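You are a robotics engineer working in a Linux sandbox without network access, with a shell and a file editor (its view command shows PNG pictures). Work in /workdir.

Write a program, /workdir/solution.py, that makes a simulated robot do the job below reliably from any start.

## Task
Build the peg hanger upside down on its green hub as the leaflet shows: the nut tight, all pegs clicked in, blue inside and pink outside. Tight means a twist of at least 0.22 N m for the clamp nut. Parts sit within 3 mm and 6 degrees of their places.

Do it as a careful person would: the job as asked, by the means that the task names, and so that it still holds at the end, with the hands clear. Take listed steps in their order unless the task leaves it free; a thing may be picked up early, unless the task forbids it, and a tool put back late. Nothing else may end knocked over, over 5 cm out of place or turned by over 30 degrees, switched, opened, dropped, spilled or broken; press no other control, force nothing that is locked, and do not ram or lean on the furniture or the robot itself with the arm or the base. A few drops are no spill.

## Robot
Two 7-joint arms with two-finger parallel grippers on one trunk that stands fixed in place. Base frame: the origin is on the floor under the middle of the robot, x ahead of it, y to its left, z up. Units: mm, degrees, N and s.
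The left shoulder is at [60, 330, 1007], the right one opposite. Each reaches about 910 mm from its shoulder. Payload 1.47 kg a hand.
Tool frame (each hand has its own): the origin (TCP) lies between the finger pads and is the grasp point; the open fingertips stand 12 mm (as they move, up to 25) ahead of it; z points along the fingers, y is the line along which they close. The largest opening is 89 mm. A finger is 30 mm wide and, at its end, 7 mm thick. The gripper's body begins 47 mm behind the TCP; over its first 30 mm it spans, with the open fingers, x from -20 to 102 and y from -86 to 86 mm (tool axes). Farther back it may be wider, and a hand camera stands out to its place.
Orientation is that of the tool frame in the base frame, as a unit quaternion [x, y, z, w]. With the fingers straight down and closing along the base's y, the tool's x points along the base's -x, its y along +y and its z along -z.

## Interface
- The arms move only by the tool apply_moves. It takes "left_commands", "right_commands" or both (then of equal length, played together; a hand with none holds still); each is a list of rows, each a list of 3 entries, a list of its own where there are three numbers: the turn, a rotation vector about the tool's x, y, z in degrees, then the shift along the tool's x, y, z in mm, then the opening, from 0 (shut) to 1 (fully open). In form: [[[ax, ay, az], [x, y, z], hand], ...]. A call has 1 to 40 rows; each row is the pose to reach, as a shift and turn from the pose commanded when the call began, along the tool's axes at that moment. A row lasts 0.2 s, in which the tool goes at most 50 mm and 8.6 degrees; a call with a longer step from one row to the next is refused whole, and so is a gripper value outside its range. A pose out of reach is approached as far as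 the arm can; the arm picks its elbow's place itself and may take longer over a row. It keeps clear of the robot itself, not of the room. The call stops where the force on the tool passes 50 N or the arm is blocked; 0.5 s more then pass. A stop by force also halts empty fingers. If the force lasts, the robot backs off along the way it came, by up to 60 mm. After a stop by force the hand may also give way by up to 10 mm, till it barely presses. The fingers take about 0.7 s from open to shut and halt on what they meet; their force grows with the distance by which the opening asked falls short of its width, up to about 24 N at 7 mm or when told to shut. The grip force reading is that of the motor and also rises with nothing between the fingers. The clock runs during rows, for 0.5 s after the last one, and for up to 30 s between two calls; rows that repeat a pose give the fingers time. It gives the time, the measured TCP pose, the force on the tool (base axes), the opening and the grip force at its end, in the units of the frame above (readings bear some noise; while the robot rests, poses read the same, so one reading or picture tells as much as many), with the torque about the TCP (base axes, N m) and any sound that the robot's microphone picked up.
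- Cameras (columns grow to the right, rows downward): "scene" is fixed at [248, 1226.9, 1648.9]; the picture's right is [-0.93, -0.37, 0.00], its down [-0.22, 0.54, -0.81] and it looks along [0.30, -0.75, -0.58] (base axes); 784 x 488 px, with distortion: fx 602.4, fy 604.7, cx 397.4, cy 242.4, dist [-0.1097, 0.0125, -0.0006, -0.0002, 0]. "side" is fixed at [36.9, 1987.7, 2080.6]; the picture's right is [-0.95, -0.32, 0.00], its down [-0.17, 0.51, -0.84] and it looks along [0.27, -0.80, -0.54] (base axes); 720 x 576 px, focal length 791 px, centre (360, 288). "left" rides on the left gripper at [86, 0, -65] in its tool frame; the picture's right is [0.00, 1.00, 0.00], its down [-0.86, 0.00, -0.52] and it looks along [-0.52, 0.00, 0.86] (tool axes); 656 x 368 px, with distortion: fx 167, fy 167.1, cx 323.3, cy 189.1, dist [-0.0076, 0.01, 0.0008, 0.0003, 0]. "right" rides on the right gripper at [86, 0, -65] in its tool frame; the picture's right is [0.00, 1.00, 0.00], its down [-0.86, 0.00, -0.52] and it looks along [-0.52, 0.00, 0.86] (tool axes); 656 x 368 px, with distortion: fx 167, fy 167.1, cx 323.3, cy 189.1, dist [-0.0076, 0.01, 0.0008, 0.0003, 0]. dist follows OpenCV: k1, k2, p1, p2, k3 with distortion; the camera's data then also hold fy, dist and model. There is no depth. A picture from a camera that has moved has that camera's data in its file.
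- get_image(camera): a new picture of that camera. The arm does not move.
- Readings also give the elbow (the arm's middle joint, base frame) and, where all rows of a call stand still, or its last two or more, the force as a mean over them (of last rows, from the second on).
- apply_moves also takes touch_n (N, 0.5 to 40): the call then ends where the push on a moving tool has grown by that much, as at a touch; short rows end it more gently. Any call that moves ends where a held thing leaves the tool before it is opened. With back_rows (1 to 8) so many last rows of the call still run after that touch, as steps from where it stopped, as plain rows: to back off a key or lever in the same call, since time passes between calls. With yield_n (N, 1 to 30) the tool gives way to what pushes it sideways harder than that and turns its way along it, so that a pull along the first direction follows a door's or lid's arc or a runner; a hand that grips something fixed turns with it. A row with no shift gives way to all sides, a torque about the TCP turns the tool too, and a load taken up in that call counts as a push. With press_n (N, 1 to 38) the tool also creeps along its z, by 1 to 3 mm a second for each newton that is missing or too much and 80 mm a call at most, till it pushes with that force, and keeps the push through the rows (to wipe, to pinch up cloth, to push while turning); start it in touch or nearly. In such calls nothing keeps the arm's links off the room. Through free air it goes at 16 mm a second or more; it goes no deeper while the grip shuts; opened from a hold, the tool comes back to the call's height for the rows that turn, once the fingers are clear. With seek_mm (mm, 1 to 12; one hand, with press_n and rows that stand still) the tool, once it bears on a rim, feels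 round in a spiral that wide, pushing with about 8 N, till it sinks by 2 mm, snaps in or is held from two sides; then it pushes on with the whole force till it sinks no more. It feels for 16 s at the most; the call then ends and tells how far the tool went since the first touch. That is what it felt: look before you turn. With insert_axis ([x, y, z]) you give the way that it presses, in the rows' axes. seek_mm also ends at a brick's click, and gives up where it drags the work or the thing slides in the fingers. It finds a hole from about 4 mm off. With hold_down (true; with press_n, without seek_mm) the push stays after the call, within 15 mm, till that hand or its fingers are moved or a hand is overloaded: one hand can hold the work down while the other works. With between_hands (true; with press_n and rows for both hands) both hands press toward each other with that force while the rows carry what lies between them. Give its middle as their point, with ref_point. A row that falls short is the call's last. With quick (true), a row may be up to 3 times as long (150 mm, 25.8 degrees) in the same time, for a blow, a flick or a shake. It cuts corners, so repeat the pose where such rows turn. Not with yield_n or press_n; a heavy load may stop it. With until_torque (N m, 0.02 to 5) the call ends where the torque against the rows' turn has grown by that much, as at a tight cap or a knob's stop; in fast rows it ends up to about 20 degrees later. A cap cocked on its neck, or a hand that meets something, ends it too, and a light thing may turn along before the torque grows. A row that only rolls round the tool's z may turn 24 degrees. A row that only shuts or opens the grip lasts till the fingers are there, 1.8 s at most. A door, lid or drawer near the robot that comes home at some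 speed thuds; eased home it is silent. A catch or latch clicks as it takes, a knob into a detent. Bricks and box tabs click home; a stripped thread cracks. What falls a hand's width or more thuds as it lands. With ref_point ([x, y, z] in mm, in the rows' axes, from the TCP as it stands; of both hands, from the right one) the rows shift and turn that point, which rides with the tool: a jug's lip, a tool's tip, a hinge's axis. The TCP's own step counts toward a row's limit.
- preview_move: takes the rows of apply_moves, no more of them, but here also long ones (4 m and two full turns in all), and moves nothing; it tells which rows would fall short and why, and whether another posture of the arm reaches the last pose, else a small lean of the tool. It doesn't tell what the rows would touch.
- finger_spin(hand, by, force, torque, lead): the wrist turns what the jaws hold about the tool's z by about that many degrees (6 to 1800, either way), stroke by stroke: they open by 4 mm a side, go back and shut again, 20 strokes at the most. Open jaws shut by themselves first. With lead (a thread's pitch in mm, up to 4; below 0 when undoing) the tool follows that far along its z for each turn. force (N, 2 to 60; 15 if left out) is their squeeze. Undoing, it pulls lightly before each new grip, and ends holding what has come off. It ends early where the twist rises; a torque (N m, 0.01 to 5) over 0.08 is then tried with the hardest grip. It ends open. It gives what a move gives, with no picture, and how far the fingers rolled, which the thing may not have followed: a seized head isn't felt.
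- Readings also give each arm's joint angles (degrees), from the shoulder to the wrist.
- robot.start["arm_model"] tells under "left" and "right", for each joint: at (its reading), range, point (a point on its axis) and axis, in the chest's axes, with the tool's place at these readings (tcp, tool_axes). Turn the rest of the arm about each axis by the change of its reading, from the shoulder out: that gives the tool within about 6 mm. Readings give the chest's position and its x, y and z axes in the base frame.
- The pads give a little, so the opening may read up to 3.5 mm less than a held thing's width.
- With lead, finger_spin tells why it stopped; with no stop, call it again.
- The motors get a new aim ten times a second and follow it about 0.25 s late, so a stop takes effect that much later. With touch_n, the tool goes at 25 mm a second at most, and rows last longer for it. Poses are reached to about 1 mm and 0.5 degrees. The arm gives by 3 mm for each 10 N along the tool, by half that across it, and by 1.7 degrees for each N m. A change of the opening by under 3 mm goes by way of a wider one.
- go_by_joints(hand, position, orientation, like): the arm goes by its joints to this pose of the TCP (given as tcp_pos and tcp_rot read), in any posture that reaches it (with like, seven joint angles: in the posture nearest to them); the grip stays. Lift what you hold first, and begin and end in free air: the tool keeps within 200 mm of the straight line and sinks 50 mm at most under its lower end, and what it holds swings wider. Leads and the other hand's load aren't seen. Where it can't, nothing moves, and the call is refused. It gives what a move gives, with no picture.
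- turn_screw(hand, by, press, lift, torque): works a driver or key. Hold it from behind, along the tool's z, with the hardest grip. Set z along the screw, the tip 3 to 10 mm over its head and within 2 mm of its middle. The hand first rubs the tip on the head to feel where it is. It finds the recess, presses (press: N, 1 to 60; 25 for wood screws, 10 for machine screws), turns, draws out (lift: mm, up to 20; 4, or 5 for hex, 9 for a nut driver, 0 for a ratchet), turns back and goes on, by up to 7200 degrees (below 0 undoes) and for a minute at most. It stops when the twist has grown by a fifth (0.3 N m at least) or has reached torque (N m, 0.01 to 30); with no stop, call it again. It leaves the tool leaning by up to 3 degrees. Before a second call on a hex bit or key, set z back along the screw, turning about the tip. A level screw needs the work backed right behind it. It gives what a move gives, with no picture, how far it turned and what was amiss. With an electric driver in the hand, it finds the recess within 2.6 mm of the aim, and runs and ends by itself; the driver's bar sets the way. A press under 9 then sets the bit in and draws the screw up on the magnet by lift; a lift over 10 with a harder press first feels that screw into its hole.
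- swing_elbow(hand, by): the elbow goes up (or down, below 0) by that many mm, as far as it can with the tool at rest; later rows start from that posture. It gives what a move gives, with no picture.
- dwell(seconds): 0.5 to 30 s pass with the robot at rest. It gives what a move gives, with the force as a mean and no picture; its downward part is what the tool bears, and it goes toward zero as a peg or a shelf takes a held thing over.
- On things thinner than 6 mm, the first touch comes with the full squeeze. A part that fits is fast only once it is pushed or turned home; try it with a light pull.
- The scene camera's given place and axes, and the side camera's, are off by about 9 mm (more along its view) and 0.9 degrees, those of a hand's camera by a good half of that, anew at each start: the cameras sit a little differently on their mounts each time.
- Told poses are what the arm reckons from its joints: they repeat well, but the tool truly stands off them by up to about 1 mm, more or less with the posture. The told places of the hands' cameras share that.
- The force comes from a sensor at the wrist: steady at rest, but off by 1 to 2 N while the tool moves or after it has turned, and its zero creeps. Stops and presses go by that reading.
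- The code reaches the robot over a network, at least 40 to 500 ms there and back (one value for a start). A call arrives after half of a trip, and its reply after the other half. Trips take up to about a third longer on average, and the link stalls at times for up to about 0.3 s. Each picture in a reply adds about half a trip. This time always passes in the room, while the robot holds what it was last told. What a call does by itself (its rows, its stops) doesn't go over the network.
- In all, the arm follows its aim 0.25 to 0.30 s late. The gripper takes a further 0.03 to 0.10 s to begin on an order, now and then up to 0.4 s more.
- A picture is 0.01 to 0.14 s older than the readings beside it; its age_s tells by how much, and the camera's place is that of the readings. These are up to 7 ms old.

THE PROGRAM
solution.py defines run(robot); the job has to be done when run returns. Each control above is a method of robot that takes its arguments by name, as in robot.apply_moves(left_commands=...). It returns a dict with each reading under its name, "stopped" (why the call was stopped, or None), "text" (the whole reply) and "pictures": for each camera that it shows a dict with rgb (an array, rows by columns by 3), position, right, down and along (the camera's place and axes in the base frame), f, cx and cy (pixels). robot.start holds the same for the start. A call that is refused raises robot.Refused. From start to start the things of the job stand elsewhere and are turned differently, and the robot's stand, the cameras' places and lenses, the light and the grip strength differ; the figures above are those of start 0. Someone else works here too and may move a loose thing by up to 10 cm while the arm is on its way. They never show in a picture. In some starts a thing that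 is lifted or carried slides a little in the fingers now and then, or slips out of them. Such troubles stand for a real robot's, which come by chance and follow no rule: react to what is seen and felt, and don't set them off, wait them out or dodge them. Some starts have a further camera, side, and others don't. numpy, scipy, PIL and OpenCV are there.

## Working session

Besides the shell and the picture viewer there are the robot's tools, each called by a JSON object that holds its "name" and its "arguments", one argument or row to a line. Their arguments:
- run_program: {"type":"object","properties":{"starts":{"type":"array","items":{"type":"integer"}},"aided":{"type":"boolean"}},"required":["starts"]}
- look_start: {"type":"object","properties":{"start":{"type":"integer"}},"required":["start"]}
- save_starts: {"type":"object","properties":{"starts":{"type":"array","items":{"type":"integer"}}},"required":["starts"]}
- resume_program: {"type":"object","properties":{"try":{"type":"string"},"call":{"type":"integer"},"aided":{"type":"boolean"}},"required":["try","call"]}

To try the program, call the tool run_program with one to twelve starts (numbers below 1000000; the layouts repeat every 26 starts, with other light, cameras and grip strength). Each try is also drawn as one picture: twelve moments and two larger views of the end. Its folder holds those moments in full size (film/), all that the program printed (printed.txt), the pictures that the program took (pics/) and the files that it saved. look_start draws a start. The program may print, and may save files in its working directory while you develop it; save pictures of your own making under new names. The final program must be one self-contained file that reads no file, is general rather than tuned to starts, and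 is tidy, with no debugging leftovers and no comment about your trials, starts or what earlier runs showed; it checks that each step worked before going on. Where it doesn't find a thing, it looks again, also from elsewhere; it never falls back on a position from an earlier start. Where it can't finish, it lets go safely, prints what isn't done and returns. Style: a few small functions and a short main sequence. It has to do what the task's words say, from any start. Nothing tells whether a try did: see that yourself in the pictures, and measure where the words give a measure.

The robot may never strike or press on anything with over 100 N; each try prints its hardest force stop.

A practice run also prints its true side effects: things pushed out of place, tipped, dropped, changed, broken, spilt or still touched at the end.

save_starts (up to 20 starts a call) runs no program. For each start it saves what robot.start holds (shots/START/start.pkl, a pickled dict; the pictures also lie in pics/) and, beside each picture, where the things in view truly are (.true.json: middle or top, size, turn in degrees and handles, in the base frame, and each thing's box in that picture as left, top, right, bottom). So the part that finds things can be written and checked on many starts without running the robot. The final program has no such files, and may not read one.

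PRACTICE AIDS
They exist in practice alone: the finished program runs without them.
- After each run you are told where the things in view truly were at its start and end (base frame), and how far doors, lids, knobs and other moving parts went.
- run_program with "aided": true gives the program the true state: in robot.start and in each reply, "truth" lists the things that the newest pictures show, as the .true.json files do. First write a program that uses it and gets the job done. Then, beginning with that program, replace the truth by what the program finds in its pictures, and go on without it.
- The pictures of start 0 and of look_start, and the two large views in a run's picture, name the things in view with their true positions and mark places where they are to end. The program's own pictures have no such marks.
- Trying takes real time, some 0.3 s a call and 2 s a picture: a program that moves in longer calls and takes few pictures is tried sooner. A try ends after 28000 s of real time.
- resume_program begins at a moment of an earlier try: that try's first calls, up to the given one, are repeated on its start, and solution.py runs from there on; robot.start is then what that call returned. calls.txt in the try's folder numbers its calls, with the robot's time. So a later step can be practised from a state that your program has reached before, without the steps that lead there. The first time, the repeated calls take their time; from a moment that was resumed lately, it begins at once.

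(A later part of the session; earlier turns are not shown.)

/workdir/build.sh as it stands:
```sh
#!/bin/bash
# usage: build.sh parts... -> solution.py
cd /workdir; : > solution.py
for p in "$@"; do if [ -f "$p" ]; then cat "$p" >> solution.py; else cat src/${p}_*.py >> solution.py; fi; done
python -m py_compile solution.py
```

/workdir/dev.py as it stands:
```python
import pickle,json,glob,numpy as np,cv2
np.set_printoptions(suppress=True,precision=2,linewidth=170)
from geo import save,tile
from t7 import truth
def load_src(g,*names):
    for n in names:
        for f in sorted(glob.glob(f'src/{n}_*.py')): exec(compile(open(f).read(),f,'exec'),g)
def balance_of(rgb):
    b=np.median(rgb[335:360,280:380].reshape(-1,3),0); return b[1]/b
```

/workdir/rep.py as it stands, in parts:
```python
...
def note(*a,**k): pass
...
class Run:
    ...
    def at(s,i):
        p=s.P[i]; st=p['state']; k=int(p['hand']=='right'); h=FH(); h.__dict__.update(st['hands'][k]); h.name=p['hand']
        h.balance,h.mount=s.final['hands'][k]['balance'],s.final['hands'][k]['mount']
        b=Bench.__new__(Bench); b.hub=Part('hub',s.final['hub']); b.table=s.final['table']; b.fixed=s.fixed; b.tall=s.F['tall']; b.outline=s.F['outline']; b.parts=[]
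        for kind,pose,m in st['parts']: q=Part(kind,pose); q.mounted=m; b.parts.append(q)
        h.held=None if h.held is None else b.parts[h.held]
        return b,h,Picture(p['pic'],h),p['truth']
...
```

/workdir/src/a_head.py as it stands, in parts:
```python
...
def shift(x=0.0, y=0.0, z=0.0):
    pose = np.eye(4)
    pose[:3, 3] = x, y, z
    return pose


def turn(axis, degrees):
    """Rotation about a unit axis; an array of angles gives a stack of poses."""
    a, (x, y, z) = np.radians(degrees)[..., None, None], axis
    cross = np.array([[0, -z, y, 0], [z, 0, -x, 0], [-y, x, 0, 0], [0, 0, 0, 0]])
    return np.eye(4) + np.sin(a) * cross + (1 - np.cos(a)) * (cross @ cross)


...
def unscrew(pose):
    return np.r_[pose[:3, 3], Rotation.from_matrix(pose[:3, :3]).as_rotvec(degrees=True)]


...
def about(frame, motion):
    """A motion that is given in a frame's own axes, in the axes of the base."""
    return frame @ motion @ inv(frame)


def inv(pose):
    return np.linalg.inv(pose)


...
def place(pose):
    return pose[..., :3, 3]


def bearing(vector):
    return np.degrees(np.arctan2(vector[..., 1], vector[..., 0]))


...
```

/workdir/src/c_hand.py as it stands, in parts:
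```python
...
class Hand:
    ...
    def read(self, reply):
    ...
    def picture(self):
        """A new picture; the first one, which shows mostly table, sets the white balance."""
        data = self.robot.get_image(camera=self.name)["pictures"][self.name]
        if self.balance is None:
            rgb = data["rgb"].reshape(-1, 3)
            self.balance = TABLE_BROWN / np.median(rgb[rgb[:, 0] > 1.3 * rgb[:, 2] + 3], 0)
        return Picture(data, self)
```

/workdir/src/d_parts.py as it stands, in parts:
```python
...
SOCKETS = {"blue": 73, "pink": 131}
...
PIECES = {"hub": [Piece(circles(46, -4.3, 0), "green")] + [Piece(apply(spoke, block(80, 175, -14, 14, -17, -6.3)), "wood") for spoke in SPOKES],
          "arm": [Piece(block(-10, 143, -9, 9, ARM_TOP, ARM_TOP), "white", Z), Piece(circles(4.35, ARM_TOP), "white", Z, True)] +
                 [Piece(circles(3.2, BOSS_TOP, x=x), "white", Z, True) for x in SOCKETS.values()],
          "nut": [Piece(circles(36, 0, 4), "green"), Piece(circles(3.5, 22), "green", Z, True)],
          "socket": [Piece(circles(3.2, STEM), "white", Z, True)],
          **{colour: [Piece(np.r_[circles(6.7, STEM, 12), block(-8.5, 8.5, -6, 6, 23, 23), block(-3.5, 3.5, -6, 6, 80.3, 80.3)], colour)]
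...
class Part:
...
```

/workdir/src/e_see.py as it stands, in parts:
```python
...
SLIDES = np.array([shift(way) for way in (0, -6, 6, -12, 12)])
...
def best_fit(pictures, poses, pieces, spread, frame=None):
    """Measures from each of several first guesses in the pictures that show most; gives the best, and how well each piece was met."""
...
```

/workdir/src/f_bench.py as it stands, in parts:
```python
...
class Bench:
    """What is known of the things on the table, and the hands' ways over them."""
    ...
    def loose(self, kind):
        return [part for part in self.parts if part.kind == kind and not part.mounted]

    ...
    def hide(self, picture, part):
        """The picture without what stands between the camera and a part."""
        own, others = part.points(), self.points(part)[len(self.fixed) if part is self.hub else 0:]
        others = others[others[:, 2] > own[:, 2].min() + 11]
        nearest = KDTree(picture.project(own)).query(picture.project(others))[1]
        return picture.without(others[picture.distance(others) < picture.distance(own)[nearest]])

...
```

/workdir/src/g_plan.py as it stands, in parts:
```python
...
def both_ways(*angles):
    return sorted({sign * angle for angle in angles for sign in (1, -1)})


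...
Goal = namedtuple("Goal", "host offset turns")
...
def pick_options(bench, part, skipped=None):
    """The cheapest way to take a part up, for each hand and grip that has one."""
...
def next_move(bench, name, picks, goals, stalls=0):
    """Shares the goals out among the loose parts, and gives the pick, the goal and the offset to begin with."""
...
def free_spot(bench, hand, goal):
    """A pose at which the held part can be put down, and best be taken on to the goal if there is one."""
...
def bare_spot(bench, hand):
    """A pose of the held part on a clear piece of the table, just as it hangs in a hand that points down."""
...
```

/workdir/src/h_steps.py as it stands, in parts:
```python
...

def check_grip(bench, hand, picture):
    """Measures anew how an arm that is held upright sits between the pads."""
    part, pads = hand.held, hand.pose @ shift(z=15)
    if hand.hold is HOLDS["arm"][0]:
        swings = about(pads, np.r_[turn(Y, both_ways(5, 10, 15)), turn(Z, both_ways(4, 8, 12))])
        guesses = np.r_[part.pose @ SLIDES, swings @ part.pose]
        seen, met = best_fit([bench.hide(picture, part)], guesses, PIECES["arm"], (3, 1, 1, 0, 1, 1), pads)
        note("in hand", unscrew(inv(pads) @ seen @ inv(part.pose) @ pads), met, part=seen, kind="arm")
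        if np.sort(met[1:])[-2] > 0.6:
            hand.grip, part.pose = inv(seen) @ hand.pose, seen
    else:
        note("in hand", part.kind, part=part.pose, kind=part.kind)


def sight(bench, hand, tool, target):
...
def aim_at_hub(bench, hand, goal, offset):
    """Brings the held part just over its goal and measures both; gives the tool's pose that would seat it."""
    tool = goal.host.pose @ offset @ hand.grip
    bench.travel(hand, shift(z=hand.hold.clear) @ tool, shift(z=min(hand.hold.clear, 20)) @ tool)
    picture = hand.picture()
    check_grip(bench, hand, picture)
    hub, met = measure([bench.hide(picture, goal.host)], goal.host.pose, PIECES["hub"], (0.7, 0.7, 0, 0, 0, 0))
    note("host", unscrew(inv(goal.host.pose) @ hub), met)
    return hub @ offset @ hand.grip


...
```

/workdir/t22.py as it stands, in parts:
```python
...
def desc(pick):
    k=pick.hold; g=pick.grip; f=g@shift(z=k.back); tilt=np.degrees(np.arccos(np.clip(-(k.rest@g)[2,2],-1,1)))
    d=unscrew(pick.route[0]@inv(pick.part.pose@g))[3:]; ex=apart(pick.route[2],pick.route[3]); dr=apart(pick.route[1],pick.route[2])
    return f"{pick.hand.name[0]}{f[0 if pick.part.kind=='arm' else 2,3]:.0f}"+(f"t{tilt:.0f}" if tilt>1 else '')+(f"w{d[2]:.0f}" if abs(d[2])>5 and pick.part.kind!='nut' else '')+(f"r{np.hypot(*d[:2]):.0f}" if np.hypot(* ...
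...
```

```bash
cd /workdir; export OMP_NUM_THREADS=1; cat > t93.py <<'E'
from rep import *
import sys,re
def go(be,h,p,masked):
    part,pads=h.held,h.pose@shift(z=15)
    g=np.r_[(about(pads,turn(Z,both_ways(0,6,12)))[:,None]@part.pose@SLIDES).reshape(-1,4,4),about(pads,turn(Y,both_ways(5,10,15)))@part.pose]
    seen,met=best_fit([be.hide(p,part) if masked else p],g,PIECES['arm'],(3,1,1,0,1,1),pads)
    return f"{unscrew(inv(pads)@seen@inv(part.pose)@pads).round(1)} {met.round(2)}"+(' OK' if np.sort(met[1:])[-2]>.6 else '')
for run in sys.argv[1:]:
    r=Run(run); L=open(f'runs/{run}/trace.txt').read().split('\n')
    for a,b in zip(L,L[1:]):
        if b.startswith('   # in hand [') and ' pic ' in a:
            i=int(a.split()[3]); be,h,p,_=r.at(i); t=time.time(); print(run[4:],i,go(be,h,p,1),'|',go(be,h,p,0),f'{time.time()-t:.1f}s',flush=True)
E
python t93.py 036_start142 036_start137 036_start152 035_start116 > tmp/p1.txt & python t93.py 035_start115 035_start129 035_start120 036_start131 > tmp/p2.txt; wait; cat tmp/p1.txt tmp/p2.txt
```

```text
start142 43 [-12.7   2.    0.3  -0.    4.7   0.2] [0.03 0.   0.12 0.81] | [-12.4  -0.4   0.3  -0.3   2.8 -12.1] [0.33 0.   0.81 1.  ] OK 2.8s
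start142 82 [ 0.2 -0.3 -0.3 -0.  -0.  -0.3] [0.81 1.   1.   0.5 ] OK | [ 0.2 -0.3 -0.4 -0.  -0.1 -0.3] [0.87 1.   1.   0.69] OK 2.9s
start142 85 [-0.5  1.2 -1.1  0.  -0.  -0. ] [0.31 1.   0.81 0.  ] OK | [-0.5  1.2 -1.2  0.   0.  -0. ] [0.6 1.  1.  0. ] OK 3.3s
start142 88 [ 0.2 -0.6  0.5 -0.   0.1  0. ] [0.33 0.94 0.94 1.  ] OK | [ 0.2 -0.7  0.5 -0.   0.1  0.1] [0.76 0.94 1.   1.  ] OK 3.3s
start142 91 [ 0.8  0.6 -0.6  0.   0.5 -0.1] [0.36 1.   0.88 1.  ] OK | [ 0.8  0.6 -0.6 -0.   0.5 -0.1] [0.86 1.   1.   1.  ] OK 3.1s
start142 94 [-0.7 -0.7  1.3  0.   2.8 -0. ] [0.34 1.   0.94 1.  ] OK | [-0.7 -0.8  1.3  0.   2.8  0.1] [0.74 1.   1.   1.  ] OK 2.8s
start137 33 [-1.9  0.6 -0.2 -0.   0.  -0. ] [0.3  0.94 0.88 1.  ] OK | [-1.9  0.5 -0.2 -0.   0.1  0.1] [0.69 0.94 1.   1.  ] OK 2.8s
start137 36 [0.6 1.7 3.5 0.  0.2 0.2] [0.4  0.94 0.75 0.88] OK | [0.6 1.6 3.4 0.  0.4 0.3] [0.68 0.88 0.94 0.94] OK 3.0s
start137 39 [-0.   1.1  0.2 -0.   0.   0. ] [0.34 1.   0.81 1.  ] OK | [ 0.   1.2  0.1 -0.   0.1 -0. ] [0.8 1.  1.  1. ] OK 3.0s
start137 42 [-3.2 -2.1  3.1  0.  -1.7  1.8] [0.31 0.81 0.   0.  ] | [-3.2 -2.1  3.1  0.  -1.7  1.8] [0.31 0.81 0.   0.  ] 4.5s
start137 45 [-0.1  1.5 -1.1  0.  -0.2 -1. ] [0.34 1.   0.   0.  ] | [-0.1  0.5 -0.8 -0.  -0.   0.1] [0.42 1.   0.   0.  ] 4.2s
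start152 27 [ 0.3  0.6 -0.7  0.  -0.  -0.1] [0.36 1.   0.56 0.  ] | [ 0.4  0.5 -0.6  0.  -0.2 -0. ] [0.74 1.   0.75 0.62] OK 3.8s
start152 30 [ 1.4  0.7 -0.4  0.   0.1 -0.1] [0.27 1.   0.94 0.94] OK | [ 1.5  0.6 -0.6 -0.   0.1  0.1] [0.59 1.   1.   1.  ] OK 4.0s
start152 33 [ 0.4 -1.3 -0.6 -0.  -0.3  1. ] [0.28 1.   0.   0.  ] | [ 0.5 -0.7 -0.9 -0.  -0.2  0.1] [0.39 1.   0.   0.  ] 4.3s
start152 36 [ 0.3  0.1 -0.6 -0.  -0.1  0.2] [0.49 1.   1.   1.  ] OK | [ 0.3  0.1 -0.6 -0.  -0.1  0.2] [0.78 1.   1.   1.  ] OK 3.8s
start152 39 [ 0.4  0.3  0.2 -0.   0.  -0.1] [0.33 1.   1.   1.  ] OK | [ 0.4  0.2  0.2 -0.   0.   0. ] [0.67 1.   1.   1.  ] OK 4.1s
start116 42 [-14.2   0.1  -0.5   0.   -0.2   0.5] [0.   0.   1.   0.75] OK | [-14.2   0.5  -0.5   0.   -0.2   0.9] [0.56 0.   1.   1.  ] OK 3.7s
start116 81 [-0.   0.1  0.4  0.  -0.  -0.1] [0.71 0.59 0.88 0.44] | [-0.   0.1  0.3  0.  -0.  -0.1] [0.76 0.65 0.88 0.5 ] OK 4.1s
start116 84 [-0.1  0.6 -0.4 -0.  -0.   0.1] [0.31 1.   0.81 0.  ] OK | [-0.3  0.6 -0.3  0.  -0.2  0.1] [0.59 1.   0.94 0.  ] OK 4.3s
start116 87 [-0.1 -0.  -0.4 -0.  -0.1 -0. ] [0.26 1.   0.94 1.  ] OK | [-0.2  0.  -0.4 -0.  -0.  -0.1] [0.71 0.83 1.   1.  ] OK 4.4s
start116 90 [ 0.9  0.6 -0.4 -0.  -0.4  0.1] [0.33 0.89 0.81 0.94] OK | [ 0.8  0.7 -0.3 -0.  -0.4 -0. ] [0.83 0.89 1.   1.  ] OK 4.4s
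start116 93 [-0.5 -0.5 -0.2  0.  -0.2 -0. ] [0.32 0.76 0.94 1.  ] OK | [-0.4 -0.6 -0.2 -0.  -0.1  0. ] [0.79 0.89 1.   1.  ] OK 4.2s
start115 36 [ 0.6  0.4  1.3 -0.   0.4 -0.1] [0.32 0.55 0.   0.69] | [ 0.7  0.2  1.1 -0.   0.5  0.1] [0.59 0.68 0.   0.62] OK 3.2s
start115 39 [-0.5 -0.6 -0.4  0.  -0.1  0.1] [0.33 0.75 0.81 1.  ] OK | [-0.5 -0.7 -0.4 -0.  -0.1  0.2] [0.7  0.75 1.   1.  ] OK 3.0s
start115 42 [ 1.2 -0.1 -1.9 -0.  -0.8  1. ] [0.33 0.8  0.   0.  ] | [ 0.1 -0.1 -3.3 -0.1 -2.7  1. ] [0.4  0.68 0.   0.  ] 3.9s
start115 45 [ 2.2  1.4 -4.9  0.  -6.3  0.1] [0.09 0.26 0.   0.  ] | [ 4.4  0.2 -5.   0.1 -9.5  0.9] [0.19 0.   0.   0.  ] 1.1s
start115 51 [-0.2 -0.3 -0.2  0.  -0.1  0.2] [0.33 0.83 0.94 1.  ] OK | [-0.1 -0.3 -0.3  0.  -0.   0.2] [0.81 0.78 1.   1.  ] OK 3.1s
start129 33 [ -3.   -0.   -0.   -0.2 -14.9  -1.8] [0.09 0.31 0.31 0.44] | [10.7 -0.7 -1.3 -0.  -3.9  0.7] [0.55 0.   1.   0.  ] 2.7s
start129 35 [ 0.3  0.2 -0.6 -0.  -0.4  0.4] [0.33 1.   0.   0.  ] | [ 0.3  0.2 -0.7  0.  -0.4  0.4] [0.43 1.   0.   0.  ] 3.1s
start129 38 [-0.6  0.3 -0.7  0.  -0.3  0.3] [0.54 1.   0.81 1.  ] OK | [-0.6  0.2 -0.7 -0.  -0.3  0.3] [0.8  1.   0.88 1.  ] OK 3.0s
start129 41 [-0.3 -0.2  0.5  0.   0.   0.1] [0.4  1.   0.81 0.75] OK | [-0.1 -0.3  0.2  0.   0.3  0.2] [0.84 1.   1.   1.  ] OK 2.9s
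start129 44 [-0.2  0.2 -0.1  0.   0.1  0.1] [0.34 0.89 0.94 0.75] OK | [-0.3  0.  -0.   0.   0.1  0.3] [0.79 0.94 1.   0.94] OK 3.9s
start129 47 [ 0.4  0.8 -0.5  0.  -0.  -0. ] [0.31 1.   1.   0.94] OK | [ 0.5  0.6 -0.6  0.   0.   0.2] [0.67 1.   1.   0.94] OK 4.0s
start120 27 [-2.5  0.9  2.3  0.  -0.3 -1. ] [0.34 1.   0.38 0.  ] | [-2.6  0.4  2.4  0.  -0.3 -0.2] [0.69 1.   0.38 0.44] 4.3s
start120 30 [ 0.   0.2 -0.4 -0.  -0.1  0.2] [0.33 1.   0.94 1.  ] OK | [ 0.1  0.2 -0.5 -0.  -0.1  0.2] [0.81 1.   1.   1.  ] OK 4.2s
start120 33 [ 0.4 -0.3 -0.5 -0.  -0.1  0.1] [0.34 1.   1.   1.  ] OK | [ 0.4 -0.3 -0.5 -0.  -0.1  0.2] [0.83 1.   1.   1.  ] OK 4.1s
start120 36 [-0.5  0.8  0.2  0.  -0.   0.2] [0.33 0.88 0.94 1.  ] OK | [-0.1  0.7 -0.1  0.   0.   0.2] [0.71 1.   1.   1.  ] OK 4.1s
start120 39 [ 0.3 -0.3 -0.7 -0.  -0.3  0.2] [0.23 1.   1.   0.62] OK | [ 0.3 -0.2 -0.8 -0.  -0.2  0.2] [0.86 1.   1.   1.  ] OK 4.0s
start131 27 [-1.4  0.9 -0.4 -0.   0.1  0.2] [0.32 0.95 0.94 1.  ] OK | [-1.4  1.  -0.4 -0.   0.1  0. ] [0.74 0.95 1.   1.  ] OK 4.4s
start131 30 [-0.   0.3 -0.8  0.  -0.8  0.4] [0.32 1.   0.   0.  ] | [-0.1  0.6 -0.5  0.  -0.6  0.1] [0.38 0.95 0.   0.  ] 4.5s
start131 33 [ 0.9 -0.9  0.1 -0.  -0.   0.1] [0.4  0.79 0.   1.  ] OK | [ 0.9 -0.9  0.1  0.  -0.   0.2] [0.67 0.75 0.   1.  ] OK 4.3s
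start131 36 [ 0.   0.1  0.6  0.  -0.1  0.1] [0.33 0.58 0.94 1.  ] OK | [ 0.   0.1  0.6  0.  -0.1  0.1] [0.7  0.68 1.   1.  ] OK 4.3s
start131 39 [ 2.2 -0.2 -0.7  0.   0.1  0.2] [0.36 0.95 0.88 1.  ] OK | [ 2.2 -0.2 -0.7  0.   0.1  0.2] [0.81 1.   1.   1.  ] OK 4.2s
```

```bash
cd /workdir; export OMP_NUM_THREADS=1; cat > tmp/ed.py <<'E'
def sub(p, old, new, n=1):
    s = open(p).read(); assert s.count(old) == n, (p, s.count(old), old[:60]); open(p, 'w').write(s.replace(old, new))
sub('src/h_steps.py', '''        swings = about(pads, np.r_[turn(Y, both_ways(5, 10, 15)), turn(Z, both_ways(4, 8, 12))])
        guesses = np.r_[part.pose @ SLIDES, swings @ part.pose]
        seen, met = best_fit([bench.hide(picture, part)], guesses,''', '''        guesses = [skew @ part.pose @ slide for skew in about(pads, turn(Z, both_ways(0, 6, 12))) for slide in SLIDES]
        guesses += [sag @ part.pose for sag in about(pads, turn(Y, both_ways(5, 10, 15)))]
        seen, met = best_fit([picture], guesses,''')
sub('src/h_steps.py', '''    else:
        note("in hand", part.kind, part=part.pose, kind=part.kind)
''', '')
sub('src/h_steps.py', 'check_grip(bench, hand,', 'check_grip(hand,', 4)
sub('src/h_steps.py', '''    picture = hand.picture()
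    check_grip(hand, picture)
    seen, met = best_fit([bench.hide(picture, goal.host)], [socket @ shift(y=way) for way in (0, 3, -3, 6, -6)], PIECES["socket"], (2, 2, 0, 0, 0, 0))
''', '''    guesses = [socket @ shift(y=way) for way in (0, 3, -3, 6, -6)]
    seen, met = best_fit([bench.hide(hand.picture(), goal.host)], guesses, PIECES["socket"], (2, 2, 0, 0, 0, 0))
''')
E
python tmp/ed.py; cat > t94.py <<'E'
# planner dry run from the state of a run
from rep import *
import sys
from t22 import desc
r=Run(sys.argv[1]); b0,h,p,_=r.at(int(sys.argv[2])); name=sys.argv[3]
class R: start=pickle.load(open(f'shots/{int(sys.argv[1].split("start")[1])%26}/start.pkl','rb'))
R.start.setdefault('stopped',None); R.start.setdefault('text','')
b=Bench(R); b.__dict__.update(b0.__dict__); b.holes=[Part(k,q).pose for k,q,m in next(x for x in r.P if len(x['state']['parts'])==16)['state']['parts'] if k in SOCKETS]
goals=[Goal(p,shift(SOCKETS[name],0,5),[(3*abs(y),y+h) for y in both_ways(0,20,45,70) for h in(0,180)]) for p in b.parts if p.kind=='arm']; st=0
for _ in range(12):
    if not goals: break
    pick,goal,off=next_move(b,name,{p:pick_options(b,p) for p in b.loose(name)},goals,st); h=pick.hand; print(desc(pick),place(pick.part.pose).round(),end=' ')
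    if off is None:
        h.held,h.hold,h.grip,h.pose=pick.part,pick.hold,pick.grip,pick.route[-1]; pick.part.pose=h.pose@inv(h.grip); h.width=12; print('bare',place(bare_spot(b,h)).round(),end=' '); p=free_spot(b,h,goal); h.held=None
        pick.part.pose=p; st+=1; print('aside',place(p).round())
    else:
        pick.part.pose=goal.host.pose@off; pick.part.mounted=True; goals=[g for g in goals if g is not goal]; st=0; print('yaw',round(bearing(off[:3,0])))
E
python t94.py 036_start150 89 pink; python t22.py 20 7 25; awk 'length>135' src/*.py | grep -v "note(" | wc -l; awk 'length>150' src/*.py | grep -v "note(" | wc -l; which black ruff autopep8 yapf
```

```text
r54 [ 728. -244.  727.] bare [ 620. -420.  721.] aside [ 583. -184.  727.]
l62t40w-15 [ 728. -184.  727.] yaw 0
l72t40 [ 631. -244.  727.] yaw 0
l54t24 [ 583. -184.  727.] yaw 0
l54t16 [ 630. -184.  727.] yaw 0
r54t8 [ 776. -184.  727.] yaw 180
20 [692. 100.] | l72 l72x40 l55t12 l44t36w-33r4 l55t12 | l6 | l72t40w-30 l62t32 l54t24 l54t8 r54 | r54t8>[-110. -285.] l62t40w-15 l72t40 l54t24 l54t24 r54t8 32s
7 [692.   0.] | l52 l52r10 l57t24 l42t48w34r3 l57t24 | l12t20x20>[-120.  180.] l6 | r54t32 r54t32 r54 r54 r54 | r72t48 r72t48 r54t8 r54 r54 21s
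25 [692.   0.] | l62r5x40 l15t12x60>[-68. 285.] r89t12 l52 l52 l57t24 | r6 | r54t32 r54t32 r54 r54 r54 | r72t48 r72t48 r54t8 r54 r54 27s
17
3which: no black in (/usr/local/sbin:/usr/local/bin:/usr/sbin:/usr/bin:/sbin:/bin)
which: no ruff in (/usr/local/sbin:/usr/local/bin:/usr/sbin:/usr/bin:/sbin:/bin)
which: no autopep8 in (/usr/local/sbin:/usr/local/bin:/usr/sbin:/usr/bin:/sbin:/bin)
which: no yapf in (/usr/local/sbin:/usr/local/bin:/usr/sbin:/usr/bin:/sbin:/bin)
```

```bash
cd /workdir; mkdir -p old/v3e; cp src/*.py old/v3e/; ./build.sh a b c d e e2 f g h tmp/spy.py; cp solution.py old/sol_037.py
```

```text
(no output)
```

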